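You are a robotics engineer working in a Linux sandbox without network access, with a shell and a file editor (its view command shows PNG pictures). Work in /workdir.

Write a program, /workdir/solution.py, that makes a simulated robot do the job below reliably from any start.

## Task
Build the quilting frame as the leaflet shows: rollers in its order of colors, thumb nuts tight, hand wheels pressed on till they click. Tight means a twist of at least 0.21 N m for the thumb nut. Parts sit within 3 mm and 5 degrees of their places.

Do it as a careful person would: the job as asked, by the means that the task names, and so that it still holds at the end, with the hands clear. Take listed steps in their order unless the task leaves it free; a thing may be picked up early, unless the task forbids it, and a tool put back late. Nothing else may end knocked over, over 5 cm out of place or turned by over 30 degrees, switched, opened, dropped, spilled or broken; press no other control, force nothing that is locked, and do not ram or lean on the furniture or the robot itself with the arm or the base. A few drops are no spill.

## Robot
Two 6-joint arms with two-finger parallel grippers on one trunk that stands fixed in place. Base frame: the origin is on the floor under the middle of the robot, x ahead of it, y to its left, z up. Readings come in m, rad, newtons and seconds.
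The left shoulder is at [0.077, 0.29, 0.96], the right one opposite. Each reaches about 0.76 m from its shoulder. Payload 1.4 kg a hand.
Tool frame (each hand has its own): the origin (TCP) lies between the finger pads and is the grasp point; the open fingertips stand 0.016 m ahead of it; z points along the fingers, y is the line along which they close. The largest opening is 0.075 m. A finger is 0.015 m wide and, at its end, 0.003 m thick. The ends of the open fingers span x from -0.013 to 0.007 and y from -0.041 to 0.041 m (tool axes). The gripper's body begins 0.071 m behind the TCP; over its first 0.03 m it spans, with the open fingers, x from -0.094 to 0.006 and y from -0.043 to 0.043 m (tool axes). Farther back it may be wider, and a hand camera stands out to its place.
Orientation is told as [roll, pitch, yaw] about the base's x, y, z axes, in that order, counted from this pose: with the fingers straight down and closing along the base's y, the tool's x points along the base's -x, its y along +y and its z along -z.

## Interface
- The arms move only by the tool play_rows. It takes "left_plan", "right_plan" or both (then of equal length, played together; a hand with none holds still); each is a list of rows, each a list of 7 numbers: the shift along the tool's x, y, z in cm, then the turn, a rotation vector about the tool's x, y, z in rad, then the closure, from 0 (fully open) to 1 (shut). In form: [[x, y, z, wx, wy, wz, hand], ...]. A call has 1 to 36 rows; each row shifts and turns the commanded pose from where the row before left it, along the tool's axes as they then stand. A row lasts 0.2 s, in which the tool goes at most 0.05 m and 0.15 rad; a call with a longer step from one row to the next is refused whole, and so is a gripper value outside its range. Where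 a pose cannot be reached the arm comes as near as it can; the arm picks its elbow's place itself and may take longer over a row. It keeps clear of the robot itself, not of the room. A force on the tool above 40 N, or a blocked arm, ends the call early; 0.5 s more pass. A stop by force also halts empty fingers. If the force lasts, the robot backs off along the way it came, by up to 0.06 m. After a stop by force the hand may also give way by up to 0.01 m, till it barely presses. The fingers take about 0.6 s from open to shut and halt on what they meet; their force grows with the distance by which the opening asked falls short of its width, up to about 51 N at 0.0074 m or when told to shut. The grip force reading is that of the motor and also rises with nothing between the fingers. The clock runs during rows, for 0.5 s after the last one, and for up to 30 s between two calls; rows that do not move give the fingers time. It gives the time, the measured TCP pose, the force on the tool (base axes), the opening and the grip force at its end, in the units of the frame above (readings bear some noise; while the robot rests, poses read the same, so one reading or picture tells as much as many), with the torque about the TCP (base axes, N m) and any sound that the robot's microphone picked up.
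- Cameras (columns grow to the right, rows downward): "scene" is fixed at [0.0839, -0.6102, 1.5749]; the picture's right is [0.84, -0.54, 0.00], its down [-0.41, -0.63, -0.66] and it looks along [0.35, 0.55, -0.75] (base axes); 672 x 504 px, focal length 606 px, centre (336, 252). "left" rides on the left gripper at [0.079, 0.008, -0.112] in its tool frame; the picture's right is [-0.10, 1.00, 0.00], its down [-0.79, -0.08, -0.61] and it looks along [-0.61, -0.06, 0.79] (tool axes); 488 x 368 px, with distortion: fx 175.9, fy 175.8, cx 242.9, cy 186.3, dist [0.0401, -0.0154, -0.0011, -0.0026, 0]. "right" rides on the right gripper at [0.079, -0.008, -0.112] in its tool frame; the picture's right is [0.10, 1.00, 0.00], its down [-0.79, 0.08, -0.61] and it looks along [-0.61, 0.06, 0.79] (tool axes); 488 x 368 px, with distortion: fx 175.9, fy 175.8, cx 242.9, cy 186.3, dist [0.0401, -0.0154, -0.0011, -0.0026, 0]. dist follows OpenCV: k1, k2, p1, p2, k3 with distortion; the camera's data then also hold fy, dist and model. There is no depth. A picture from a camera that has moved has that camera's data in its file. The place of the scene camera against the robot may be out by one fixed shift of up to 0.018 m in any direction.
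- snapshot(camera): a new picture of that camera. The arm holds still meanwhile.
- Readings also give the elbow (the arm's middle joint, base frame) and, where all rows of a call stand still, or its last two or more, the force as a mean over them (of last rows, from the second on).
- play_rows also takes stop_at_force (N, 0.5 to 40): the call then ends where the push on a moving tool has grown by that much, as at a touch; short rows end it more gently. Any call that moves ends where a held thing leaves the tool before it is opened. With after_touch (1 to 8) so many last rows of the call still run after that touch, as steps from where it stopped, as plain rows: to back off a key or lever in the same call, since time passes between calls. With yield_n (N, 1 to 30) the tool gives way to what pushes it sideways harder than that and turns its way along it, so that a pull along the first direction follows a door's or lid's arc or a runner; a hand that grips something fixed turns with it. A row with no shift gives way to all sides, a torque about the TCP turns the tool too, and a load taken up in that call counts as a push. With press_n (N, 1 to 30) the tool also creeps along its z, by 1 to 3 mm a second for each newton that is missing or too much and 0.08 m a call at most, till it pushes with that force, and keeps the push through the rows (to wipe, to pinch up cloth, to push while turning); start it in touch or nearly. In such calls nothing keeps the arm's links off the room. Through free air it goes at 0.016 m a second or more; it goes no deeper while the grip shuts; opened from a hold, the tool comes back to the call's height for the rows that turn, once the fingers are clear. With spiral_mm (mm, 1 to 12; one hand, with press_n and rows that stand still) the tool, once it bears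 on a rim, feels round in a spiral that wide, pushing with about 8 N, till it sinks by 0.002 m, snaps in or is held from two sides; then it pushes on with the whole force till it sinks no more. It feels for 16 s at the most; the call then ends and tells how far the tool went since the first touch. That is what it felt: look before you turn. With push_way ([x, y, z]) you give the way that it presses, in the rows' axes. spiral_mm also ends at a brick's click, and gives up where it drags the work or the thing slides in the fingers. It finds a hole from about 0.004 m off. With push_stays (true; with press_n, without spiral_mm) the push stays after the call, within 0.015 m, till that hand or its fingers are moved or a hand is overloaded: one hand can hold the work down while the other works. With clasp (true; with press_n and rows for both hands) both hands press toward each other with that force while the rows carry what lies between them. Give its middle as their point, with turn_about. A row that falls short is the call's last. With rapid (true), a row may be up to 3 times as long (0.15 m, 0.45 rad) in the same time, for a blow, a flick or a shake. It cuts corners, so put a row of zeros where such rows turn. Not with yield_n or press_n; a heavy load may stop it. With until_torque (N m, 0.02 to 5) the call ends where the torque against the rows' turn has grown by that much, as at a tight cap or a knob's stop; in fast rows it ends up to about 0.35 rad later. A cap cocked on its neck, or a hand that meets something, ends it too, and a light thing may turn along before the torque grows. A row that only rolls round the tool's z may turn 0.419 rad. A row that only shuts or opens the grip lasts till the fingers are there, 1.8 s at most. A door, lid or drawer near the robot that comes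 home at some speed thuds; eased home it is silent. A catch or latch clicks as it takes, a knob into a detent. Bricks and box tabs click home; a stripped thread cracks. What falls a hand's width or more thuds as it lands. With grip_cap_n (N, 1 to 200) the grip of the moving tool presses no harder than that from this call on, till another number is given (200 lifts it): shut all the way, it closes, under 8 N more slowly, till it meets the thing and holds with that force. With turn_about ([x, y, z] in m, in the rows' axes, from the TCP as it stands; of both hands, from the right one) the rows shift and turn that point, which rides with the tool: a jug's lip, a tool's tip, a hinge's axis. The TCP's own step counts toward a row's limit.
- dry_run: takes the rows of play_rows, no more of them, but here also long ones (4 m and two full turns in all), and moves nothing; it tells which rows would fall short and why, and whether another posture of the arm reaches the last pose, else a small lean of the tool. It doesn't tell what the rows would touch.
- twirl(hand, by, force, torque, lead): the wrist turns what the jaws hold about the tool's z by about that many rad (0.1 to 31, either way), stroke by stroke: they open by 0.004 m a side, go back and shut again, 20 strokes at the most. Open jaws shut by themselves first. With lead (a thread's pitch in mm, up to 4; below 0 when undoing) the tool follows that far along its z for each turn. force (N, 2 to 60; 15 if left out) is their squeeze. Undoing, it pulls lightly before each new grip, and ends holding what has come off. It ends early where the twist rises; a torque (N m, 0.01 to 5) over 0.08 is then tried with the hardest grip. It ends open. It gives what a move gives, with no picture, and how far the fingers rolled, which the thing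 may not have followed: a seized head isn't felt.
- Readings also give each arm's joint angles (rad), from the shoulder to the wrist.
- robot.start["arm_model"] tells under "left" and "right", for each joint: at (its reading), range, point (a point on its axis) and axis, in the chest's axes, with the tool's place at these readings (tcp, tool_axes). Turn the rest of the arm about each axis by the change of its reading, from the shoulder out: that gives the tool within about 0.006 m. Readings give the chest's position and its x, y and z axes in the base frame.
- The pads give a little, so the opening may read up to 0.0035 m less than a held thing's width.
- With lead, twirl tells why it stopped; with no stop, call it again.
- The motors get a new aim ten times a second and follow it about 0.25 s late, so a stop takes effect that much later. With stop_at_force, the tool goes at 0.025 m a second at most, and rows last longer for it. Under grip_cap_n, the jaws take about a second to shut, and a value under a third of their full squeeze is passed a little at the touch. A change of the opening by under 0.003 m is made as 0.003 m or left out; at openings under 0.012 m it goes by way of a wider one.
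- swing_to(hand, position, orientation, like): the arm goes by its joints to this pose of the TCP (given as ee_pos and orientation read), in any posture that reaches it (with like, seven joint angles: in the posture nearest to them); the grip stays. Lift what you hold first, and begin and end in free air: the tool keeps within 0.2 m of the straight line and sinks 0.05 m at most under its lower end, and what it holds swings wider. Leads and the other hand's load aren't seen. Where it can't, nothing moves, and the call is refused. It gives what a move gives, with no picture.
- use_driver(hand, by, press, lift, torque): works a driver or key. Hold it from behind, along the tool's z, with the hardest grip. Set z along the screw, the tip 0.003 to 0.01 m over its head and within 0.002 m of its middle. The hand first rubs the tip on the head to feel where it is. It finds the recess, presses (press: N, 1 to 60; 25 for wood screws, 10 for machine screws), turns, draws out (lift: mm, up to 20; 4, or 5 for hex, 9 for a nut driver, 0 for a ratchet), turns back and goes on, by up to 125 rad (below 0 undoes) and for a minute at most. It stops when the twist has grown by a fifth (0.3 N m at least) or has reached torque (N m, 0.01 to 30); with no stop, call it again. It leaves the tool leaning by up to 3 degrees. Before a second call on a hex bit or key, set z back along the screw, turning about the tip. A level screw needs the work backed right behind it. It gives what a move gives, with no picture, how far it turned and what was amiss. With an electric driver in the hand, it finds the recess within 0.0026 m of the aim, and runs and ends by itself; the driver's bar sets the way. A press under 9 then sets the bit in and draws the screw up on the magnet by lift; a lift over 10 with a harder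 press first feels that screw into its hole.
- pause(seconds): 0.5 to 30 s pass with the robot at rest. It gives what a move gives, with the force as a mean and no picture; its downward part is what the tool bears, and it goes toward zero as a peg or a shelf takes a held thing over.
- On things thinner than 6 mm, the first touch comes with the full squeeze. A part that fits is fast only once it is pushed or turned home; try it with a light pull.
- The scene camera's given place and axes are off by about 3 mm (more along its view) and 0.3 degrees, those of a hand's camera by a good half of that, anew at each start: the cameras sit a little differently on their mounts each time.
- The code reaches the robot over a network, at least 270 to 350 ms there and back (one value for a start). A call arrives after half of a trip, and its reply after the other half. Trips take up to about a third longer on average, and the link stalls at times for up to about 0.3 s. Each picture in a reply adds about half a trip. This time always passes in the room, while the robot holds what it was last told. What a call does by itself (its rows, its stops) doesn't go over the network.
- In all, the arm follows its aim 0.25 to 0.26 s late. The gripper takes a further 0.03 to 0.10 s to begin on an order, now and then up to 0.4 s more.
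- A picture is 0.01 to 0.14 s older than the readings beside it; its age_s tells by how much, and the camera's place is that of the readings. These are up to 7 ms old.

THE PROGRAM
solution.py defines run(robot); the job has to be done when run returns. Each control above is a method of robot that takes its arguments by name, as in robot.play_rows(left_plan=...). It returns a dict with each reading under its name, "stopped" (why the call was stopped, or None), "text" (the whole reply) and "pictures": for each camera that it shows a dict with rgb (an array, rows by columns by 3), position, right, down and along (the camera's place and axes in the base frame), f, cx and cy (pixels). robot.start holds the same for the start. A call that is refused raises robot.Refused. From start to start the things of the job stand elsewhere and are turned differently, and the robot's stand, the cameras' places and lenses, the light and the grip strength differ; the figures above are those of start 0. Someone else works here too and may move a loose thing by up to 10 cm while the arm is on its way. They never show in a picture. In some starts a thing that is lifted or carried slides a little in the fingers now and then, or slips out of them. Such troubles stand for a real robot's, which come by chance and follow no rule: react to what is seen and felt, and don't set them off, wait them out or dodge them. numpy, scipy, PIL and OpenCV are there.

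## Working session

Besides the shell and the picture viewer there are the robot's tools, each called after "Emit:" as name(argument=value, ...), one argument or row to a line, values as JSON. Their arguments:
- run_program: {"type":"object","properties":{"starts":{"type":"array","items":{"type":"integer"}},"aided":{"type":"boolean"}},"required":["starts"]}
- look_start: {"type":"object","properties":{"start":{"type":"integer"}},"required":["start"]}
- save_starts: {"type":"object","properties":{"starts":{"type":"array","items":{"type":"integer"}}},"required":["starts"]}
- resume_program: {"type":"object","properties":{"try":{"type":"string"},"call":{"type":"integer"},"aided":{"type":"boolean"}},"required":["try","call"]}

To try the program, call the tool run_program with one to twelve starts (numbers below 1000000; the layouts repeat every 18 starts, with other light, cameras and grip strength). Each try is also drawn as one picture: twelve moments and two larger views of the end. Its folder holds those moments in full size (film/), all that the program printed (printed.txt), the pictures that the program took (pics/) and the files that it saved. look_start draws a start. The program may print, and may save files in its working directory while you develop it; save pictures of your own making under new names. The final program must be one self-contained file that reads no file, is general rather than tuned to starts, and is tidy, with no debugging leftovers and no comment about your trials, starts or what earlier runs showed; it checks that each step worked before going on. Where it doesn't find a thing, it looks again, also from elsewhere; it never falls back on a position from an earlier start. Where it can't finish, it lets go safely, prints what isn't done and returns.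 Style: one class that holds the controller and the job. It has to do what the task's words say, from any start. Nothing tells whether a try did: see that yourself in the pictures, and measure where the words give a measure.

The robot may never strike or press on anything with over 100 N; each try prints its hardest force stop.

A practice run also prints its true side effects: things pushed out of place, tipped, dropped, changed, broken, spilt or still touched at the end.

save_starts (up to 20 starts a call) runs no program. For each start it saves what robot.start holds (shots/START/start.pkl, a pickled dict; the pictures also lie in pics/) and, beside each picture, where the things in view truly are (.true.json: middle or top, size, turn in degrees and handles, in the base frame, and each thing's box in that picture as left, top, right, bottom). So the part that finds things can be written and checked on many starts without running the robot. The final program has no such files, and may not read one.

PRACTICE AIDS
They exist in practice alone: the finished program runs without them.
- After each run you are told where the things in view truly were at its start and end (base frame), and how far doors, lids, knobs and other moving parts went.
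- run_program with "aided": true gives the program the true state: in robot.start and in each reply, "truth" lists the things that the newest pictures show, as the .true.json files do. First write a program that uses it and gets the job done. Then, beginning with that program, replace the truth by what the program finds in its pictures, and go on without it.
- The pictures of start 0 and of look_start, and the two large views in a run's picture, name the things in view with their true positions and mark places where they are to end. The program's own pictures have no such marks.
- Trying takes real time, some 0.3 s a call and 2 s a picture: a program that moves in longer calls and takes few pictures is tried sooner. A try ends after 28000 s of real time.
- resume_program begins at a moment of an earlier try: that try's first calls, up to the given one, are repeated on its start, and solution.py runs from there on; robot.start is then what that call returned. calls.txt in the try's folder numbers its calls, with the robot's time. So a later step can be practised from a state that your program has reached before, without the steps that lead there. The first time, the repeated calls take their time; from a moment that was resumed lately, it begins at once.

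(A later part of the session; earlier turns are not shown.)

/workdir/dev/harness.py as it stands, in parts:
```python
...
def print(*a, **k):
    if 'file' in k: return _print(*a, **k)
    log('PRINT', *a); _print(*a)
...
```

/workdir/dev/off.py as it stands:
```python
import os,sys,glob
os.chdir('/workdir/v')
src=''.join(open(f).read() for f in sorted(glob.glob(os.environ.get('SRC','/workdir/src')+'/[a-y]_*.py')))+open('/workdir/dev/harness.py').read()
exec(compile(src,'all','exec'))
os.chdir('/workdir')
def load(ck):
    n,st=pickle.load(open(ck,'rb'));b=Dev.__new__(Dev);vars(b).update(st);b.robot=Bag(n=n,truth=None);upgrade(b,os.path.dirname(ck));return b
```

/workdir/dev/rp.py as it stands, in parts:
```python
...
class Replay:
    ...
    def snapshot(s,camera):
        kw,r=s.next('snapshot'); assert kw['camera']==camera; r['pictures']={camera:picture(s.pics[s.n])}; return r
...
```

```bash
cd /workdir; cat src/i_job.py
```

```text
    # ------------------------------------------------------------ the survey

    def search_for(self, kind, views):
        """Looks in the pictures for the lost things of a kind, in their holder if they have one."""
        lost = [thing for thing in self.all_of(kind) if thing.lost]
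        holder, extent, places = HOLDERS.get(kind, (None, None, ()))
        holders = [thing.T for thing in self.all_of(holder) if not thing.lost]
        if lost and kind == "cradle":
            self.find_cradle(lost[0], views)
        elif lost and holders:
            self.find(lost, views, [(RESTS[kind][0], (holders[0], extent))], [holders[0] @ T for T in places])
        elif lost and kind != "washer":
            self.find(lost, views, [(RESTS[kind][0], None)])

    def review(self, kind, views):
        """Seeks the things of a kind afresh, once the cameras are well known; their old places stay on offer.

        The fixed camera mistakes the leaflet's distance, so the hands' pictures alone settle that.
        """
        things = self.all_of(kind)
        places = [thing.T for thing in things if not thing.lost]
        for thing in things:
            thing.lost = True
        self.find(things, [view for view in views if view.arm or kind != "leaflet"], [(RESTS[kind][0], None)], places)

    def survey(self):
        """Finds the table and all that is on it, and learns the robot's errors on the way."""
        for group in INVENTORY:
            for kind, count in group.items():
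                for _ in range(count):
                    self.add_thing(kind, np.eye(4), SLACK)
        (self.base,), (leaflet,) = self.all_of("base"), self.all_of("leaflet")
        views = [self.snap()]
        self.find_table(views)
        for depth, yaws in SWEEPS:
            views += [self.view_of(T[:3, 3], distance=0.22) for T in self.vacancies("washer")] + self.sweep(depth, yaws)
            for group in INVENTORY:
                for kind in group:
                    self.search_for(kind, views)
                self.calibrate(views)
                self.find_table(views)
            for kind in INVENTORY[1]:
                self.review(kind, views)
            self.calibrate(views)
            if not any(thing.lost for thing in self.things):
                break
        if self.base.lost or leaflet.lost:
            raise Trouble("the base or the leaflet is not to be found")
        self.home = self.pose(self.base)
        sheet = inv(self.table.T) @ leaflet.T @ shift(-0.004, 0, 0) @ turn(Y, LEAFLET_LEAN)
        self.table.fence[-1] = box((0, 0.1), both(LEAFLET_WIDTH / 2 + 0.01), (0, LEAFLET_LENGTH + 0.01), "unknown", sheet)
        self.table.backdrop.append(self.table.fence[-1])
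        leaflet.lost = True
        self.stages = make_stages(self.read_leaflet(leaflet.T, views))

    def read_leaflet(self, T, views):
        """The rollers' colors, from the tape on, as the leaflet's view from above shows them against its paper."""
        sheet, readings = T @ turn(Y, LEAFLET_LEAN - 90 * DEG), []
        for _ in range(4):
            for view, offset in itertools.product(views, np.arange(-8, 9, 2) * MM):
                pixels = plane_pixels(view, sheet, STRIPES + offset, STRIPE_MIDDLE + np.arange(-16, 80, 2) * MM)
                tones = cv2.remap(view.tone, pixels, None, cv2.INTER_LINEAR)
                inks = np.median(tones[:, :17], 1) - np.median(tones[:, 34:], (0, 1))
                readings += [(norm(inks - [INKS[color] for color in order]).max(), order)
                             for order in itertools.permutations(COLORS)]
            self.say("LEAFLET", sorted(readings)[0], min(r for r in readings if r[1] != min(readings)[1]))  # DEV
            if min(readings)[0] < 0.25:
                return min(readings)[1]
            views = [self.study(self.view_of(apply(T, (-0.05, STRIPE_MIDDLE, 0)), distance=0.25))]
        raise Trouble("the leaflet cannot be read")

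    # ------------------------------------------------------------ drawing the frame into reach

    def loose(self, kind):
        return [thing for thing in self.all_of(kind) if not thing.lost and thing.seat is None]

    def frame_parts(self):
        return [thing for thing in self.things if thing is self.base or thing.parent is self.base]

    def jut(self, T):
        """How far the frame would jut over the table's edge at this pose; below zero, how far it keeps from it."""
        return self.table.near - apply(inv(self.table.T) @ T, SHAPES["base"][0].corners)[:, 0].min()

    def stands(self):
        """The poses to which the frame can slide without touching anything, and with all its feet on the table."""
        now = self.pose(self.base)
        rim = skin(SHAPES["base"][:1], 0.012)
        rim = rim[np.any(np.abs(rim[:, :2]) > (0.11, 0.122), 1)] + (0, 0, 0.01)
        bodies = [(shift(0, 0, 0.01) @ T, solids) for T, solids in self.obstacles(self.frame_parts())]
        least = min(0.012, clearance(apply(now, rim), bodies).min() - MM)
        middle = apply(inv(self.table.T), self.home[:3, 3])
        for y, yaw in itertools.product((0.02, 0, -0.02, -0.04, -0.07, -0.1), np.array([26, 18, 9, 0, -9, -18, -24, -30]) * DEG):
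            nearest = self.jut(self.table.T @ turn(Z, yaw)) - FEET_INSET * (np.cos(yaw) + abs(np.sin(yaw)))
            for x in np.unique(np.maximum(middle[0] + np.arange(-0.09, 0.01, 0.015), nearest)):
                T = self.table.T @ shift(x, middle[1] + y, middle[2]) @ turn(Z, yaw)
                if clearance(apply(between(now, T, 7), rim).reshape(-1, 3), bodies).min() > least:
                    yield T

    def takings(self, fittings, without=()):
        """For each loose part that these fittings need, the merit of each arm's grasps on it."""
        return [(t.kind, np.array([self.rate(arm, t.kind, self.pose(t), bodies=self.obstacles([t, *without])).max(1)
                                   for arm in self.arms.values()]))
                for kind in dict.fromkeys(fitting.kind for fitting in fittings) for t in self.loose(kind)]

    def ease(self, fittings, stand, takings, bodies=None):
        """How easily the fittings get their parts, each the handiest one left, with the frame at this stand."""
        merits, takings = [], list(takings)
        for f in fittings:
            goal, rise = stand @ f.goal, stand[:3, :3] @ f.rise
            giving = [self.rate(arm, f.kind, goal, rise, RELEASE_GAP, bodies).max(1) for arm in self.arms.values()]
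            ways = [np.max(np.minimum(np.maximum(taking, 0.4 * (kind == "wheel")), giving) - 0.5 * GRASPS[kind].cost)
                    if kind == f.kind else -9 for kind, taking in takings]
            merits.append(max(ways + [-1]))
            if merits[-1] > -1:
                takings.pop(np.argmax(ways))
            if f.kind == "nut":
                turning = 2 * self.plan_strokes(stand @ f.seat, bodies).merit
                merits[-1] = turning if f.thing else min(3 * merits[-1], turning)
            if f.kind == "wheel":
                merits[-1] = min(merits[-1], self.plan_backing(self.arms["left"], stand, f, bodies)[0])
            bodies = bodies and bodies + [(stand @ f.seat, SHAPES[f.kind])]
        return (2 * min(merits) + np.mean(merits)) / 3

    def best_stand(self, fittings, favored):
        """Where the frame should stand for these fittings; the likeliest stands are rated again with all that is near.

        It should not jut over the edge without need, and least of all while it creeps under the turning of nuts.
        """
        takings, now, best = self.takings(fittings, self.frame_parts()), self.base.T, (-9, favored)
        caution = 100 if fittings[0].kind == "nut" else 12
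        tolls = [(0.1 * (T is not favored) + norm(gap(T, favored) * (1, 1, 1, 0, 0, 0.2)) + caution * max(self.jut(T), 0), T)
                 for T in [favored, *self.stands()]]
        hopes = [(self.ease(fittings, T, takings) - toll, toll, T) for toll, T in tolls]
        for hope, toll, T in sorted(hopes, key=lambda option: -option[0])[:60]:
            if hope > best[0] + 0.02:
                self.base.T = T
                merit = self.ease(fittings, T, self.takings(fittings), self.obstacles()) - toll
                best = max(best, (merit, T), key=lambda option: option[0])
        self.base.T = now
        self.options = [best]  # DEV
        return best[1]

    def plan_slide(self, goal):
        """The parts and grasps by which to slide the frame: a hand on each side, or else one on the side that goes farther."""
        now = self.pose(self.base)
        sides = [max((t for t in self.all_of("cheek", "rail") if t.seat is not None and side * t.T[1, 3] > 0),
                     key=lambda t: t.T[2, 3]) for side in (1, -1)]
        farther = max(sides, key=lambda part: norm(gap(goal @ part.T, now @ part.T)[:3]))
        for holds in (zip(sides, self.arms.values()), [(farther, *self.arms.values())]):
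            plans = [(part, self.plan_carry(part.kind, now @ part.T, goal @ part.T, HOVER * UP, self.obstacles([part]), arms,
                                            free=True)) for part, *arms in holds]
            if all(plan.merit > 0.2 for _, plan in plans):
                return plans
        return []

    def slide_frame(self, goal):
        """Takes the frame by its sides and slides it to the goal; the soft arms are led on by what they lag.

        The hands bear down meanwhile, and draw the rails apart, so that neither rides up on a roller. Tells whether it slid.
        """
        plans = self.plan_slide(goal)
        if not plans or travel_of(goal, self.pose(self.base)) < 0.015:
            return False
        arms = [plan.arm for _, plan in plans]
        if len(arms) == 1:
            self.park(self.other(arms[0]))
        for part, plan in plans:
            self.reach_for(part, plan)
        self.set_jaws([(arm, 0) for arm in arms])
        start = now = self.pose(self.base)
        holds = [inv(now) @ self.pose(arm.tool) for arm in arms]
        aim, strains = goal, []
        for (part, plan), hold in zip(plans, holds):
            move, outward = gap(goal @ hold, now @ hold)[:3], now[:3, Y] * np.sign(part.T[1, 3])
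            force = 5 * move / max(norm(move), 0.02) + 3 * outward * (part.kind == "rail" and len(arms) == 2) - 4 * UP
            strains.append(self.strain(plan.arm, (now @ hold)[:3, 3], force))
        for _ in range(2):
            way = between(start, aim, int(travel_of(aim, start) / 0.008) + 1)
            courses = [(arm, self.angles_for(arm, way @ hold) + strain) for arm, hold, strain in zip(arms, holds, strains)]
            if not self.play(courses, 0.012, 2):
                break
            lag = np.mean([gap(goal, self.pose(arm.tool) @ inv(hold)) for arm, hold in zip(arms, holds)], 0)
            start, aim = aim, nudge(aim, 0.8 * lag * (1, 1, 0, 0, 0, 1))
        self.relax(arms)
        moved = np.mean([gap(self.pose(arm.tool) @ inv(hold), now) for arm, hold in zip(arms, holds)], 0)
        self.attach(self.base, None, spread(3, 1.5) * RESTING, nudge(now, moved * (1, 1, 0, 0, 0, 1)))
        self.set_jaws([(arm, 0.02 + 2 * GRASP_GAP) for arm in arms])
        self.withdraw(arms)
        for arm in arms:
            self.check_frame(self.look(arm))
        return True
```

```bash
cd /workdir; cat src/j_fit.py
```

```text
    # ------------------------------------------------------------ fitting parts

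    def fetch(self, fitting):
        """Takes the handiest part for the fitting, by way of the table if no grasp serves both there and here.

        Failing that, it draws a part nearer or slides the frame.
        """
        for _ in range(6):
            base, things = self.pose(self.base), self.loose(fitting.kind)
            things = [thing for thing in things if thing.parent is self.base] or things
            goal, rise = base @ fitting.goal, base[:3, :3] @ fitting.rise
            if not things:
                raise Trouble(f"no {fitting.kind} is to be found")
            plans = [self.plan_carry(t.kind, self.pose(t), goal, rise, self.obstacles([t]), self.arms.values())
                     for t in things]
            plan, thing = max(zip(plans, things), key=lambda pair: pair[0].merit)
            if plan.merit < 0.3:
                stop = max((self.plan_stopover(t, goal, rise) for t in things), key=lambda stop: stop.merit)
                if stop.merit > (plan.merit + 0.1 if plan.merit > 0.15 else 0.1):
                    self.take(stop.thing, stop.plan)
                    self.set_down(stop.plan.arm, stop.drop @ stop.plan.goal, stop.rest @ stop.plan.goal)
                    continue
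            if plan.merit > 0.15:
                self.take(thing, plan)
                return plan
            if not any(self.drag(t) for t in things) and not self.slide_frame(self.best_stand([fitting], base)):
                break
        raise Trouble(f"the {fitting.kind} lies where no hand can take it")

    def seat_near(self, thing, within):
        """The open fitting, if any, whose part would sit within this distance of the thing, and that part's pose."""
        reach = 0.8 * SIZES[thing.kind] * (thing.kind not in ROUND)
        probes = [(-reach, 0, 0), (reach, 0, 0), (0, 0, 0.015 * (thing.kind not in COLORS))]
        actual = apply(inv(self.pose(self.base)) @ self.pose(thing), probes)
        for fitting in itertools.chain(*self.stages):
            for rest in fitting.rest @ TWINS[fitting.kind]:
                if fitting.kind == thing.kind and not fitting.thing and norm(apply(rest, probes) - actual).max() < within:
                    return fitting, rest
        return None

    def out_of_seat(self, thing, fitting, pose):
        """How far the farther end of a part stands back from this pose on its way in."""
        ends = np.outer((-1, 1), (SIZES[thing.kind] * 0.8 * (SIZES[thing.kind] > 0.05), 0, 0))
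        actual = inv(self.pose(self.base)) @ self.pose(thing)
        return np.max((apply(actual, ends) - apply(pose, ends)) @ fitting.way)

    def check_frame(self, view):
        """Makes sure that the frame is where it is believed to be; in doubt the fixed camera has the last word."""
        def evidence():
            return sum((part.match - 0.3) * part.shown for part in self.frame_parts() if not part.lost)

        if evidence() < -6:
            for part in self.frame_parts():
                self.loosen(part, (spread(8, 3) if part is self.base else spread(0.8, 0.2)) * RESTING)
            self.study(view)
        if evidence() < -6:
            self.look()
            self.say("FRAME DOUBT", evidence())  # DEV
            self.base.lost = evidence() < 15
        if self.base.lost:
            raise Trouble("the frame is no longer in its place")

    def feel_in(self, arm, way):
        """Lets the held part feel its way onto a stud or a journal whose tip it bears on."""
        push = self.reading(arm)[:3, :3].T @ -way
        self.note(self.robot.play_rows(**{arm.name + "_plan": [[0] * 6 + [1]] * 3}, press_n=4, spiral_mm=6,
                                       push_way=push.tolist()))
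        arm.command, arm.trips, arm.bias = self.reading(arm), 0, np.zeros(6)
        self.look_at_held(arm)

    def follows(self, thing, fitting, pose):
        """Whether the held part has come as far as this pose on its way in, and not gone by beside it."""
        offset = gap(inv(self.pose(self.base)) @ self.pose(thing), pose)[:3]
        beside = thing.kind in ROUND and norm(np.cross(offset, fitting.way)) > 0.005
        return not beside and self.out_of_seat(thing, fitting, pose) < (0.003 if thing.kind == "wheel" else 0.0055)

    def insert(self, arm, fitting, twin):
        """Lines the held part up and leads it along its steps; where it catches, feels for the way in or aims aside.

        The camera judges the distance along the pads worst, so the aim is varied along them first.
        """
        thing, miss = arm.held, np.eye(4)

        def target(pose):
            return self.tool_for(arm, self.pose(self.base) @ miss @ pose @ twin)

        self.travel(arm, target(fitting.approach[0]))
        for along, across in MISSES if thing.kind == "washer" else MISSES[:5]:
            self.check_frame(self.look_at_held(arm, 1.5, far=True))
            ahead = unit(np.cross(fitting.way, (inv(self.pose(self.base)) @ self.pose(arm.tool))[:3, Y]))
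            miss = shift(*(along * ahead + across * np.cross(fitting.way, ahead)) * (2.4 if thing.kind in ROUND else 1.2) * MM)
            way = self.pose(self.base)[:3, :3] @ fitting.way
            arm.way_out = way * (fitting.entry + 0.035)
            for pose in fitting.approach[1:]:
                self.steer(arm, target(pose), learning=0.4)
            self.look_at_held(arm, 0.3)
            self.steer(arm, target(fitting.steps[0]), learning=0.4)
            for _ in range(4):
                self.steer(arm, target(fitting.steps[1]), learning=0.4)
                if norm(np.cross(gap(self.pose(arm.tool), target(fitting.steps[1]))[:3], way)) < 0.6 * MM:
                    break
            for i, pose in enumerate(fitting.steps[2:], 2):
                self.steer(arm, target(pose))
                if i in (4, len(fitting.steps) - 1):
                    self.look_at_held(arm, 0.5)
                if not self.follows(thing, fitting, pose @ twin):
                    break
            else:
                return
            print(f"The {thing.kind} catches on its way in.")
            on_tip = self.out_of_seat(thing, fitting, fitting.seat @ twin) > fitting.entry - 0.008
            if thing.kind in ("nut", "wheel") and on_tip:
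                self.feel_in(arm, way)
                if self.follows(thing, fitting, fitting.steps[-1] @ twin):
                    return
            self.glide(arm, target(fitting.approach[0]), pace=0.008)
        raise Trouble(f"the {thing.kind} does not go in")

    def close_up(self, fitting):
        """Pushes the cheek under a rail's seat inward, and with it the rollers, whose ends would be in the rail's way."""
        cheek = min(self.all_of("cheek"), key=lambda thing: norm(gap(thing.T, fitting.seat)[:3]))
        T = self.pose(cheek)
        plan = self.plan_carry("cheek", T, T, HOVER * UP, self.obstacles([cheek]), self.arms.values(), free=True)
        if plan.merit < 0.2:
            return
        arm, inward = plan.arm, unit(gap(self.pose(self.base), T)[:3] * (1, 1, 0))
        self.park(self.other(arm))
        self.reach_for(cheek, plan)
        self.set_jaws([(arm, 0)])
        push = self.strain(arm, self.pose(arm.tool)[:3, 3], 4.5 * inward)
        self.play([(arm, [arm.angles + push])], pace=0.004, still=2)
        self.relax([arm])
        self.set_jaws([(arm, jaws_for(plan.grasp, GRASP_GAP))])
        self.withdraw([arm])
        self.loosen(self.base, spread(2, 0.7) * RESTING)
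        self.check_frame(self.look(arm))

    def put(self, fitting):
        """Fetches a part, puts it in its place and checks that it sits there."""
        if fitting.kind == "rail":
            self.close_up(fitting)
        plan = self.fetch(fitting)
        arm, thing = plan.arm, plan.arm.held
        with self.trying(arm, self.tool_for(arm, self.pose(self.base) @ fitting.goal @ plan.goal)):
            (self.press_wheel if fitting.kind == "wheel" else self.insert)(arm, fitting, plan.goal)
        self.release(arm, self.base, self.pose(self.base) @ fitting.rest @ plan.goal)
        self.confirm(arm, thing, fitting, fitting.rest @ plan.goal)

    def confirm(self, arm, thing, fitting, rest):
        """Makes sure that the part sits in its place, by a second look from elsewhere if the first leaves doubt."""
        for attempt in range(3):
            self.attach(thing, self.base, spread(1.5, 1.5), self.pose(self.base) @ rest)
            view = self.snap(arm) if arm and not attempt else self.view_of(self.pose(thing)[:3, 3], distance=0.22)
            there = self.painted(self.study(view), thing) + thing.match > 0.8
            self.seated = self.out_of_seat(thing, fitting, rest), thing.match, thing.shown, self.painted(view, thing)  # DEV
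            if there and self.out_of_seat(thing, fitting, rest) < 0.003:
                self.attach(thing, self.base, spread(0.6, 0.3) * RESTING, self.pose(self.base) @ rest)
                thing.seat, thing.left, fitting.thing = fitting.seat, THREAD, thing
                return
        thing.lost = not there
        raise Trouble(f"the {thing.kind} does not sit in its place")

    # ------------------------------------------------------------ thumb nuts

    def plan_strokes(self, seat, bodies=None):
        """The arm and grasp that turn a nut best, and the angles at which a stroke begins and ends."""
        plans = []
        for arm in self.arms.values():
            merits = self.rate(arm, "nut", seat, LOW_HOVER * UP, TURNING_GAP, bodies)
            for merit, grasp in zip(merits, GRASPS["nut"]):
                length, first = longest_run(merit > 0.55)
                plans.append(Bag(arm=arm, grasp=grasp, merit=min(length / 18, 1) * (1 - 2 * grasp.cost),
                                 begin=(first + length - 1) * 10 * DEG, end=first * 10 * DEG))
        return max(plans, key=lambda plan: plan.merit)

    def swing(self, nut, plan, first, last, drag=(0, 0, 0), **options):
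        """Turns the hand about the nut from one angle to another, and meanwhile shifts it by the drag."""
        count = int(abs(last - first) / 0.13) + 1
        axis = self.pose(self.base) @ shift(*nut.T[:3, 3])
        tools = between(axis, shift(*drag) @ axis, count) @ turn(Z, np.linspace(first, last, count + 1)[1:]) @ plan.grasp.pose
        self.play([(plan.arm, self.angles_for(plan.arm, tools) + plan.arm.bias)], still=1, **options)

    def stroke(self, nut, plan, drag):
        """Grips the nut, turns it as far as the hand or the nut will go and lets go; gives the angle and if it stalled."""
        arm = plan.arm
        self.set_jaws([(arm, 0)])
        if not self.grips(arm):
            raise Trouble("the fingers miss a nut")
        held = inv(self.pose(arm.tool)) @ self.pose(nut)
        ahead = nut.left - (plan.begin - plan.end) / (2 * np.pi) * PITCH
        self.swing(nut, plan, plan.begin, plan.end, drag - MM * UP, pace=0.04 if ahead > 0.4 * PITCH else 0.01,
                   until_torque=1.7 * TIGHT)
        stalled = "torque" in self.halt
        moved = gap(self.pose(arm.tool) @ held, self.pose(nut))  # DEV
        turned = (0.5 - heading(inv(self.pose(nut)) @ self.pose(arm.tool) @ held)) % (2 * np.pi) - 0.5
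        nut.left -= turned / (2 * np.pi) * PITCH
        nut.T[2, 3] = nut.seat[2, 3] + max(nut.left, 0)
        self.loosen(self.base, spread(2, 0.7) * RESTING)
        self.say("  stroke turned %.2f left %.2f" % (turned, nut.left * 1e3), stalled, self.reply[arm.name + "_wrist_torque"], "drag", drag * 1e3, "moved", moved[:3] * 1e3)  # DEV
        self.set_jaws([(arm, jaws_for(plan.grasp, TURNING_GAP))])
        return turned, stalled

    def run_down(self, nut):
        """Turns the nut till it twice withstands well over the twist that is asked; false if the frame has strayed first.

        The loose frame creeps under the strokes, so each is aimed afresh and draws it back toward where it stood.
        """
        plan = self.plan_strokes(self.pose(self.base) @ nut.seat, self.obstacles([nut]))
        if plan.begin - plan.end < 35 * DEG:
            raise Trouble("no hand has room to turn a nut")
        plan.start = turn(Z, plan.begin - heading(nut.T))
        arm, stalls = plan.arm, 0
        self.park(self.other(arm))
        self.reach_for(nut, plan, LOW_HOVER)
        stand, anchor, pull = self.pose(self.base), self.pose(nut)[:3, 3], np.zeros(3)
        while nut.left > -THREAD:
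            crept = (self.pose(nut)[:3, 3] - anchor) * (1, 1, 0)
            pull = np.clip(pull - 0.25 * crept, -0.003, 0.003)
            turned, stalled = self.stroke(nut, plan, np.clip(pull - 0.5 * crept, -0.005, 0.005))
            stalls = stalls + 1 if stalled and turned < 0.7 else int(stalled)
            if stalls == 2 or not stalls and travel_of(self.pose(self.base), stand) > 0.019:
                break
            self.swing(nut, plan, plan.begin - turned, plan.begin)
            self.check_frame(self.look(arm))
            start = self.pose(nut) @ plan.start @ plan.grasp.pose
            self.steer(arm, start)
            if norm(gap(self.pose(arm.tool), start)[:3]) > 0.007:
                self.withdraw([arm])
                self.reach_for(nut, plan, LOW_HOVER)
        self.withdraw([arm])
        self.check_frame(self.look(arm))
        if nut.left <= -THREAD or stalls == 2 and nut.left > 2 * PITCH:
            raise Trouble("a nut does not go down its thread")
        return stalls == 2

    def tighten(self, nut):
        stand, nut.left = self.pose(self.base), max(nut.left, 0)
        while not self.run_down(nut):
            self.slide_frame(stand)

    # ------------------------------------------------------------ hand wheels

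    def plan_backing(self, arm, base, fitting, bodies):
        """The best merit and pose on the frame for shut fingers that bear on a roller's end, across from its wheel."""
        end = shift(fitting.seat[0, 3], SHORT_END, AXLE_HEIGHT) @ turn(X, -90 * DEG)
        poses = (end @ TWINS["wheel"] @ BACKING[:, None]).reshape(-1, 4, 4)
        merit = self.judge(arm, base @ shift(0, 0.008, 0) @ poses, base[:3, :3] @ RIGHT * -0.03, 0, bodies)
        return merit.max(), poses[merit.argmax()]

    def back_roller(self, arm, fitting):
        """Sets the hand against the roller as a backing, if it gets there; gives its pose on the frame."""
        base = self.pose(self.base)
        merit, pose = self.plan_backing(arm, base, fitting, self.obstacles())
        if merit < 0.15:
            return None
        self.travel(arm, base @ shift(0, 0.03, 0) @ pose, 0)
        arm.way_out = base[:3, :3] @ RIGHT * -0.03
        for out in (0.012, 0.005, 0.002):
            self.check_frame(self.look(arm))
            self.steer(arm, self.pose(self.base) @ shift(0, out, 0) @ pose)
        return pose

    def press_wheel(self, arm, fitting, twin):
        """Presses the held wheel on, harder and harder, while the other hand pushes back as hard.

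        The arms give way, so about two thirds of the force asked arrives. The two last pushes are brisk, since the
        robot would end a slow one at 40 N.
        """
        helper, wheel = self.other(arm), arm.held
        self.travel(arm, self.tool_for(arm, self.pose(self.base) @ fitting.approach[0] @ twin))
        backing = self.back_roller(helper, fitting)
        self.insert(arm, fitting, twin)
        self.heard = ""
        for force in (8, 15, 21, 27, 32, 36, 40, 44, 48, 52, 68, 84):
            base = self.pose(self.base)
            push = -force * base[:3, :3] @ fitting.way
            goal = self.tool_for(arm, base @ fitting.seat @ twin)
            courses = [(arm, [self.angles_for(arm, goal) + self.strain(arm, self.pose(wheel)[:3, 3], push)])]
            if backing is not None:
                tip = apply(base, (fitting.seat[0, 3], SHORT_END, AXLE_HEIGHT))
                courses.append((helper, [self.angles_for(helper, base @ backing) + self.strain(helper, tip, -push)]))
            self.play(courses, pace=0.003 if force < 60 else 0.045, still=2)
            self.say("press", force, "out %.1f" % (1e3 * self.out_of_seat(wheel, fitting, fitting.seat @ twin)), self.reply["right_ft_force"], self.reply["left_ft_force"], (gap(self.pose(arm.tool), goal) * U).round(1), backing is not None and (gap(self.pose(helper.tool), base @ backing) * U).round(1))  # DEV
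            clicked = "snap" in self.heard or "click" in self.heard
            if clicked or norm(gap(self.pose(arm.tool), goal)[:3]) > 0.012 + 0.0002 * force:
                break
        self.relax([arm, helper])
        self.loosen(self.base, spread(2, 0.7) * RESTING)
        self.withdraw([helper])
        self.look_at_held(arm)
        if not clicked:
            raise Trouble("the wheel does not click")

    # ------------------------------------------------------------ the whole job

    def lose(self, arm):
        """Takes note that what the hand held has fallen."""
        self.attach(arm.held, None, SLACK)
        arm.held.lost, arm.held = True, None

    def free_hands(self):
        """Gets both hands out of the work; an empty one that is caught will next go back along its fingers.

        A part that has only turned in the fingers is kept, so that it does not fall.
        """
        for arm in self.arms.values():
            if arm.held and not self.grips(arm):
                if arm.opening > 0.014:
                    arm.grasp = Bag(width=arm.opening + 0.0015, widest=STROKE)
                else:
                    self.lose(arm)
            if not arm.held and arm.closure == 1:
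                self.relax([arm])
                self.set_jaws([(arm, arm.opening + 2 * RELEASE_GAP)])
            try:
                self.withdraw([arm])
            except Trouble:
                arm.way_out = arm.way_out if arm.held else -0.04 * self.pose(arm.tool)[:3, Z]
                raise

    def empty_hands(self):
        for arm in self.arms.values():
            if arm.held:
                self.park(self.other(arm))
                self.put_aside(arm)

    def put_aside(self, arm):
        """Lays what the hand holds on the table nearby, upright if the grasp allows."""
        thing = arm.held
        drops, rests, tolls = self.free_places(thing, DROPS.get(thing.kind, []))
        away, beside = (norm((rests - self.pose(t))[:, :3, 3]) for t in (thing, self.base))
        tolls = tolls + 0.3 * away + 0.4 * (rests[:, 2, 2] < 0.9) + 0.5 * (beside < 0.22)
        drops, rests = ((poses[:, None] @ TWINS[thing.kind]).reshape(-1, 4, 4) for poses in (drops, rests))
        tools, tolls = self.tool_for(arm, drops), np.repeat(tolls, len(TWINS[thing.kind]))
        likely = np.argsort(tolls - self.judge(arm, tools, HOVER * UP))[:600]
        merit = np.min([self.judge(arm, tools[likely], HOVER * UP, jaws_for(arm.grasp, spare), self.obstacles())
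                        for spare in (0, RELEASE_GAP)], 0)
        best = likely[np.argmax(merit - tolls[likely] - (merit < 0.15))]
        if merit.max() < 0.1 or tolls[best] > 5:
            raise Trouble(f"there is no place to put the {thing.kind} down")
        with self.trying(arm, tools[best]):
            self.set_down(arm, drops[best], rests[best])
        self.look_closely(thing)

    def find_fallen(self, thing, views, area):
        """Looks for a part in any way that it may lie on the table or the frame, or on its way into a seat."""
        kind, base = thing.kind, self.pose(self.base)
        rests = [(rest, area) for rest in RESTS[kind]]
        hints = [base @ pose for fitting in itertools.chain(*self.stages) if fitting.kind == kind and not fitting.thing
                 for pose in (fitting.rest, *fitting.steps[4::2])]
        if kind != "base" and not self.base.lost:
            rests += [(shift(0, 0, height) @ rest, (base, (0.125, 0.135))) for height in FLOORS[1:] for rest in LIES[kind]]
        self.find([thing], views, rests, hints, RESTING if kind == "base" else 1, spare=2)

    def find_holders(self, views):
        """Fits the strip and the cradle afresh, and looks for them if the pictures do not show them near their places."""
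        for holder in self.all_of("strip", "cradle"):
            trial = self.try_place(holder, holder.T, views)
            if holder.lost or trial.shown > 60 and trial.match < 0.25:
                holder.lost = True
                self.find([holder], views, [(RESTS[holder.kind][0], None)])
            elif trial.match > 0.45:
                self.attach(holder, None, spread(1.5, 0.7) * RESTING, trial.T)

    def look_closely(self, thing):
        """Checks a part from two sides and close by; only so does a nut or a wheel show which way up it lies."""
        kind, found = thing.kind, self.pose(thing)
        points = apply(found, SKINS[kind])
        views = [self.view_of(points.mean(0), yaw, 0.22) for yaw in (-0.7, 0.7)]
        thing.lost = True
        views = [self.study(view) for view in views + [self.snap()]]
        trials = [self.try_place(thing, found, views, RESTING if kind == "base" else 1)]
        sunk = max(TABLE - apply(trials[0].T, SKINS[kind])[:, 2].min(), 0) * (kind != "base")
        trials[0].T = shift(0, 0, sunk) @ trials[0].T
        if kind in ROUND:
            trials[0].match -= 0.1 + 60 * sunk
            floors = {min(FLOORS, key=lambda height: abs(TABLE + height - points[:, 2].min()))}
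            if kind == "washer" and max(floors) < CHEEK_TOP:
                floors |= {0, PLATE_TOP, RIB_TOP}
            for floor, rest in itertools.product(floors, LIES[kind]):
                for T in turn(Z, np.arange(0, 360, 30 if abs(rest[2, 2]) < 0.9 else 360) * DEG) @ rest:
                    middle = np.mean(points - apply(T, SKINS[kind]), 0)
                    trials.append(self.try_place(thing, shift(*middle[:2], TABLE + floor) @ T, views))
                    trials[-1].match -= 0.2 * (clearance(apply(trials[-1].T, SKINS[kind]), self.obstacles()).min() > 0.003)
        best = max(trials, key=lambda trial: trial.match)
        self.say("CLOSELY", kind, best.T[:3, 3], best.T[2, :3], "%.2f first %.2f shown %.0f" % (best.match, trials[0].match, best.shown))  # DEV
        if best.match > 0.35:
            self.attach(thing, None, 0.3 * ROUGH[kind] * RESTING, best.T)
            thing.lost, thing.checked = False, True
        return views

    def find_again(self, thing):
        """Looks for a lost thing, first round the place where it was last and then all over the table."""
        views, last = [], self.pose(thing)[:3, 3]
        for depth in (None, 0.19, 0.12) if last[2] > TABLE - 0.01 else (0.19, 0.12, 0.26):
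            area = None if depth else (shift(*last), 0.16 + SIZES[thing.kind])
            if area:
                fresh = [self.view_of(np.r_[last[:2], TABLE], yaw) for yaw in (-0.5, 0.5)]
                for arm in self.arms.values():
                    self.park(arm)
                fresh.append(self.snap())
            else:
                fresh = self.sweep(depth, self.rng.uniform(-30, 30, 6))
            views += [self.study(view) for view in fresh]
            self.find_holders(views)
            for attempt in range(3):
                if attempt < 2:
                    self.find_fallen(thing, views, area)
                else:
                    self.search_for(thing.kind, views)
                if not thing.lost:
                    views += self.look_closely(thing)
                    if not thing.lost:
                        return

    def take_stock(self, thing):
        """Notes if a part that was found again lies on the frame, or has even dropped into its seat."""
        local = inv(self.pose(self.base)) @ self.pose(thing)
        if np.abs(local[:2, 3]).max() < 0.14 and local[2, 3] > BOARD_TOP / 2:
            self.attach(thing, self.base, spread(1, 1))
        seat = self.seat_near(thing, 0.003)
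        if seat and thing.kind != "wheel":
            self.confirm(None, thing, *seat)

    def recover(self):
        self.free_hands()
        if self.base.lost:
            self.find_again(self.base)
        if self.base.lost:
            raise Trouble("the frame is not to be found")
        self.empty_hands()
        wanted = next(fitting.kind for fitting in itertools.chain(*self.stages) if not fitting.done)
        for thing in self.all_of(*PARTS):
            if thing.lost and (thing.kind == wanted or not thing.sought):
                self.find_again(thing)
                thing.sought = thing.lost
                if not thing.lost:
                    self.take_stock(thing)

    def persist(self, action, *arguments, tries=7):
        """Does a step; after a mishap it puts things in order and tries again."""
        for attempt in range(tries):
            try:
                if attempt:
                    self.recover()
                return action(*arguments)
            except Trouble as trouble:
                print(f"Mishap: {trouble}.")
                if attempt == tries - 1:
                    raise

    def arrange(self, stage):
        """Slides the frame to where the stage is easy; the last stage is done at its first place if may be."""
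        for thing in self.loose(stage[-1].kind):
            if self.handiness(thing, self.pose(thing)) < 0.3:
                self.drag(thing)
        self.slide_frame(self.best_stand(stage, self.home if stage is self.stages[-1] else self.pose(self.base)))

    def check_washer(self, seat):
        """Makes sure that the washer still lies under this seat of a nut, and puts one there if it has come off."""
        fitting = min((f for f in itertools.chain(*self.stages) if f.kind == "washer"), key=lambda f: norm(gap(f.seat, seat)[:3]))
        washer, fitting.thing, fitting.done = fitting.thing, None, False
        if washer:
            washer.seat = None
            self.confirm(None, washer, fitting, fitting.rest)
        self.install(fitting)

    def install(self, fitting):
        if fitting.thing is None:
            if fitting.kind == "nut":
                self.check_washer(fitting.seat)
            self.put(fitting)
        if fitting.kind == "nut":
            self.tighten(fitting.thing)
        fitting.done = True

    def clear_hands(self):
        self.free_hands()
        self.empty_hands()
        for arm in self.arms.values():
            self.park(arm)

    def assemble(self):
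        if not self.stages:
            self.survey()
        for stage in self.stages:
            if stage is not self.stages[0] and not any(fitting.done for fitting in stage):
                self.persist(self.arrange, stage)
            for fitting in stage:
                if not fitting.done:
                    self.persist(self.install, fitting)

    def build(self):
        """Does the job, leaves the hands clear whatever comes of it, and tells what is not done."""
        for part in (self.assemble, self.clear_hands):
            try:
                if part == self.assemble or self.table:
                    part()
            except (Trouble, self.robot.Refused) as trouble:
                print(f"Giving up: {trouble}.")
        missing = [fitting.kind for stage in self.stages for fitting in stage if not fitting.done]
        if self.stages and not missing:
            print("The quilting frame is built.")
        else:
            print(f"Not done: {', '.join(missing) or 'all of the frame'}.")
```

```bash
cd /workdir; cut -c1-100 runs/040_start173/calls.txt | awk 'NR>=345 && NR<=440' | paste - - - ; ls -la runs/040_start173 runs/x83; cat dev/dall.sh; cat dev/dry.py
```

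```text
345 786.3 s play_rows	346 786.6 s snapshot	347 789.7 s play_rows
348 790.1 s snapshot	349 794.4 s play_rows	350 794.8 s snapshot
351 795.3 s snapshot	352 810.3 s play_rows	353 810.7 s snapshot
354 817.0 s play_rows	355 817.3 s snapshot	356 817.8 s snapshot
357 823.0 s play_rows	358 823.3 s snapshot	359 826.0 s play_rows
360 828.6 s play_rows	361 829.0 s snapshot	362 831.3 s play_rows
363 833.1 s play_rows	364 834.8 s play_rows	365 837.2 s play_rows
366 838.9 s play_rows	367 839.3 s snapshot	368 844.7 s play_rows
369 845.1 s snapshot	370 847.4 s snapshot	371 851.6 s play_rows
372 852.0 s snapshot	373 856.1 s play_rows	374 856.5 s snapshot
375 860.5 s play_rows	376 860.8 s snapshot	377 875.1 s play_rows
378 875.4 s snapshot	379 882.0 s play_rows	380 884.3 s play_rows
381 887.8 s play_rows	382 888.2 s snapshot	383 891.9 s play_rows
384 892.2 s snapshot	385 896.6 s play_rows	386 896.9 s snapshot
387 900.8 s play_rows	388 901.1 s snapshot	389 906.4 s play_rows
390 912.5 s play_rows	391 912.9 s snapshot	392 919.2 s play_rows
393 926.5 s play_rows	394 926.8 s snapshot	395 927.3 s snapshot
396 946.3 s play_rows	397 953.0 s play_rows	398 953.3 s snapshot
399 958.0 s play_rows	400 958.4 s snapshot	401 962.1 s play_rows
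402 962.4 s snapshot	403 966.3 s play_rows	404 966.7 s snapshot
405 970.4 s play_rows	406 970.7 s snapshot	407 975.8 s play_rows
408 981.5 s play_rows	409 981.9 s snapshot	410 985.2 s play_rows
411 985.6 s snapshot	412 986.1 s snapshot	413 1001.6 s play_rows
414 1003.1 s play_rows	415 1009.0 s play_rows	416 1012.9 s play_rows
417 1013.3 s snapshot	418 1018.0 s play_rows	419 1018.3 s snapshot
420 1022.4 s play_rows	421 1022.7 s snapshot	422 1031.4 s play_rows
423 1031.7 s snapshot	424 1038.1 s play_rows	425 1038.5 s snapshot
426 1039.0 s snapshot	427 1045.0 s play_rows	428 1045.4 s snapshot
429 1050.0 s play_rows	430 1050.4 s snapshot	431 1053.4 s play_rows
432 1053.8 s snapshot	433 1063.3 s play_rows	434 1063.7 s snapshot
435 1068.6 s play_rows	436 1069.0 s snapshot	437 1069.5 s snapshot
438 1081.8 s play_rows	439 1082.1 s snapshot	440 1090.5 s play_rows
runs/040_start173:
total 1492
drwxr-xr-x   2 agent agent    4096 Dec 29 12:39 .
drwxr-xr-x 172 agent agent    4096 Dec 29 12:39 ..
-rw-r--r--   1 agent agent   14330 Jan  1  1970 calls.txt
-rw-r--r--   1 agent agent 1368013 Jan  1  1970 film.png
-rw-r--r--   1 agent agent     441 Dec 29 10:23 printed.txt
-rw-r--r--   1 agent agent  129989 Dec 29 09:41 solution.py

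runs/x83:
total 972
drwxr-xr-x   2 agent agent   4096 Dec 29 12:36 .
drwxr-xr-x 172 agent agent   4096 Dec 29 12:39 ..
-rw-r--r--   1 agent agent 986088 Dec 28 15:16 ck_survey.pkl
#!/bin/bash
# dall.sh ck... : dry runs on two cores
export OMP_NUM_THREADS=1 OPENBLAS_NUM_THREADS=1; cd /workdir
printf '%s\n' "$@" | xargs -P2 -I{} sh -c 'python3 dev/dry.py runs/{}/ck_survey.pkl > v/dry_{}.txt 2>&1'
for r in "$@"; do cut -c1-420 v/dry_$r.txt; done
exec(open('/workdir/dev/off.py').read())
# the whole job on an ideal robot without pictures: checks the planning only
class Ideal:
    Refused=RuntimeError
    def __init__(s,b): s.b=b; s.n=0; s.rec=[]; s.truth=None; s.t=0; s.cmd={n:a.command.copy() for n,a in b.arms.items()}; s.open={n:a.opening for n,a in b.arms.items()}; s.worst=[]
    def play_rows(s,**kw):
        b=s.b; s.n+=1; r={'stopped':None}; rows=0
        for n,a in b.arms.items():
            for i,row in enumerate(kw.get(n+'_plan',[])):
                rows=max(rows,i+1)
                T=s.cmd[n]@frame(Rotation.from_rotvec(row[3:6]).as_matrix(),np.array(row[:3])/100); q=posture(a.foot,T)
                if (q>JOINT_HIGH+.02).any() or (q<JOINT_LOW-.02).any(): r[n+' hand out of reach']='x'; b.out.append('OOR%s'%q.round(2)); break
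                s.cmd[n]=T; w=STROKE*(1-row[6])
                s.open[n]=w if row[6]<1 or not (a.way_out is not None and b.gripping(a) or a.held) else a.grasp.width-.001
            T=s.cmd[n]@inv(DOWN); r[n+'_ee_pos']=T[:3,3]; r[n+'_orientation']=Rotation.from_matrix(T[:3,:3]).as_euler('xyz'); r[n+'_opening']=s.open[n]
            r[n+'_ft_force']=r[n+'_wrist_torque']=np.zeros(3); r[n+'_gripper_force']=0
        s.t+=.2*rows+.9; r['t']=s.t
        if b.pressing: r['heard']='snap'
        return r
class Dry(Dev):
    pressing=False; backing=None
    def gripping(s,a): return a is not s.backing
    def say(s,*a): pass
    def checkpoint(s,n): pass
    def compare(s,t): pass
    def snap(s,arm=None): s.robot.t+=.6; return Bag(arm=arm)
    def study(s,view,least=0):
        for t in s.things: t.match,t.shown=1,50
        return view
    def look_at_held(s,arm,slide=1,far=False): return s.study(s.snap(arm))
    def back_roller(s,arm,x):
        s.backing=arm; p=super().back_roller(arm,x); s.out.append('back-' if p is None else 'back+'); return p
    def press_wheel(s,*a):
        s.pressing=True
        try: super().press_wheel(*a)
        finally: s.pressing=False; s.backing=None
    def painted(s,*a): return 1
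    def look_closely(s,t): return []
    def strain(s,*a): return np.zeros(6)
    def stroke(s,nut,plan,drag):
        s.swing(nut,plan,plan.begin,plan.end); s.k=getattr(s,'k',0)+1; nut.left=0
        if s.k%2==0: s.out.append('%s%.0f/%.0f'%(plan.arm.name[0],(plan.begin-plan.end)/DEG,np.arccos(-plan.grasp.pose[2,2])/DEG))
        s.swing(nut,plan,plan.end,plan.begin); return 0,True
    def take(s,thing,plan):
        s.out.append('%s:%s%.2f/%.0f%s'%(thing.kind[:2],plan.arm.name[0],plan.merit,np.arccos(-(s.pose(thing)@plan.start@plan.grasp.pose)[2,2])/DEG,'' if plan.grasp.width<.032 else 'w%.0f'%(plan.grasp.width*1e3))); Builder.take(s,thing,plan)
    def drag(s,t): return Builder.drag(s,t)
    def pull(s,t,p): s.out.append('P%s%.0f/%.0f'%(p.arm.name[0],p.stroke*1e3,np.arccos(-p.tool[2,2])/DEG)); s.backing=p.arm; Builder.pull(s,t,p); s.backing=None
    def set_down(s,arm,T,R): s.out.append('S(%.2f,%.2f)'%tuple(T[:2,3])); Builder.set_down(s,arm,T,R)
    def slide_frame(s,T):
        r=Builder.slide_frame(s,T); P=inv(s.table.T)@s.pose(s.base); s.out.append('\n   SL(%.2f,%.2f,%.0f m%.2f)%s'%(*P[:2,3],heading(P)/DEG,s.options[0][0],'' if norm(gap(T,s.pose(s.base))[:3])<.016 else 'NOT')); return r
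def print(*a,**k):
    if 'file' not in k: B.out.append('['+' '.join(map(str,a))+']')
    if sum('Mishap' in o for o in B.out)>2 and 'Mishap' in a[0]: raise RuntimeError('enough')
def dry(ck):
    global B
    B=b=load(ck); b.__class__=Dry; b.out=[]; b.halt=''; b.robot=Ideal(b)
    for n,a in b.arms.items(): a.command=b.robot.cmd[n]=links(a.foot,a.angles)[-1]
    return b
if __name__=='__main__':
    for ck in sys.argv[1:]:
        t0=time.time(); b=dry(ck); b.build(); _print(ck,'calls',b.robot.n,'t %.0f cpu %.0f\n  '%(b.robot.t,time.time()-t0),*b.out,flush=True)
```

```bash
cd /workdir; cp solution.py solution_tidy_040.py; cat > solution.py <<'EOF'
def run(robot):
    print({k: v for k, v in robot.start.items() if k not in ("pictures", "arm_model", "text")})
    for camera in ("scene", "right", "left"):
        r = robot.snapshot(camera=camera)
    print(r["text"])
EOF
```

```text
(no output)
```

Emit:
resume_program(
  try="040_start173",
  call=367,
)

```text
start 173: the program ran to its end; ended at 841 s after 3 calls; force stops 0; side effects: qf cheek0 is still touched; qf rail0 is still touched; picture: runs/041_start173/film.png
truly, at the start (base frame, m): frame base middle [0.379, -0.393, 0.792], turned -138.0 degrees; side cheek middle [0.269, -0.526, 0.767], turned -136.0 degrees; cap rail middle [0.157, -0.585, 0.747], turned -132.0 degrees; side cheek middle [0.197, -0.536, 0.767], turned -143.0 degrees; cap rail middle [0.088, -0.605, 0.747], turned -135.0 degrees; orange roller middle [0.504, -0.259, 0.76], turned -137.0 degrees; white roller middle [0.58, -0.188, 0.76], turned -137.0 degrees; blue roller middle [0.542, -0.223, 0.76], turned -137.0 degrees; washer middle [0.686, -0.052, 0.756], turned -42.0 degrees; washer middle [0.726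, -0.088, 0.756], turned -42.0 degrees; hand wheel middle [0.572, -0.08, 0.749], turned -73.0 degrees; hand wheel middle [0.751, -0.231, 0.749], turned -11.0 degrees; hand wheel middle [0.706, -0.29, 0.749], turned -73.0 degrees; thumb nut middle [0.024, -0.612, 0.748], turned -22.0 degrees; thumb nut middle [0.049, -0.667, 0.748], turned -42.0 degrees; thumb nut middle [0.261, -0.706, 0.748], turned -41.0 degrees
truly, at the end (base frame, m): frame base middle [0.383, -0.407, 0.821], turned -137.0 degrees; side cheek middle [0.311, -0.476, 0.826], turned -136.0 degrees; cap rail middle [0.307, -0.468, 0.868], turned -136.0 degrees; side cheek middle [0.457, -0.341, 0.807], turned -137.0 degrees; cap rail middle [0.454, -0.333, 0.84], turned -137.0 degrees; orange roller middle [0.336, -0.368, 0.824], turned -47.0 degrees; white roller middle [0.377, -0.408, 0.837], turned -47.0 degrees; blue roller middle [0.416, -0.448, 0.85], turned -37.0 degrees; washer middle [0.515, -0.396, 0.867], turned -63.0 degrees; washer middle [0.37, -0.532, 0.892], turned -96.0 degrees; hand wheel middle [0.572, -0.08, 0.749], turned -73.0 degrees; hand wheel middle [0.751, -0.231, 0.749], turned -11.0 degrees; hand wheel middle [0.706, -0.29, 0.749], turned -73.0 degrees; thumb nut middle [0.261, -0.706, 0.748], turned -41.0 degrees; thumb nut middle [0.271, -0.784, 0.748], turned -80.0 degrees; frame leaflet middle [0.534, -0.583, 0.873], turned -136.0 degrees
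{'stopped': None, 't': 839.3, 'left_ee_pos': [0.2168, 0.1459, 0.9814], 'left_orientation': [-0.003, -0.264, -0.778], 'left_ft_force': [-0.7, -0.8, 0.7], 'left_wrist_torque': [0.0, 0.0, 0.02], 'left_opening': 0.0749, 'left_gripper_force': 0.0, 'left_joint angles': [0.775, -0.278, 0.0, 2.046, 1.11, 1.567, -0.003], 'left_elbow': [0.0231, 0.337, 1.214], 'right_ee_pos': [0.384, -0.5429, 0.8956], 'right_orientation': [0.05, 0.042, -0.906], 'right_ft_force': [1.7, -0.2, -9.7], 'right_wrist_torque': [-0.49, -0.01, -0.04], 'right_opening': 0.0196, 'right_gripper_force': 51.9, 'right_joint angles': [-0.691, 0.764, 0.0, 1.114, 1.293, 1.513, 0.215], 'right_elbow': [0.2159, -0.4292, 1.1498], 'chest position': [-0.0001, -0.0, 0.9601], 'chest axes': [[1.0, 0.0, -0.0001], [0.0, 1.0, 0.0001], [0.0001, -0.0001, 1.0]], 'taken': ''}
taken
```

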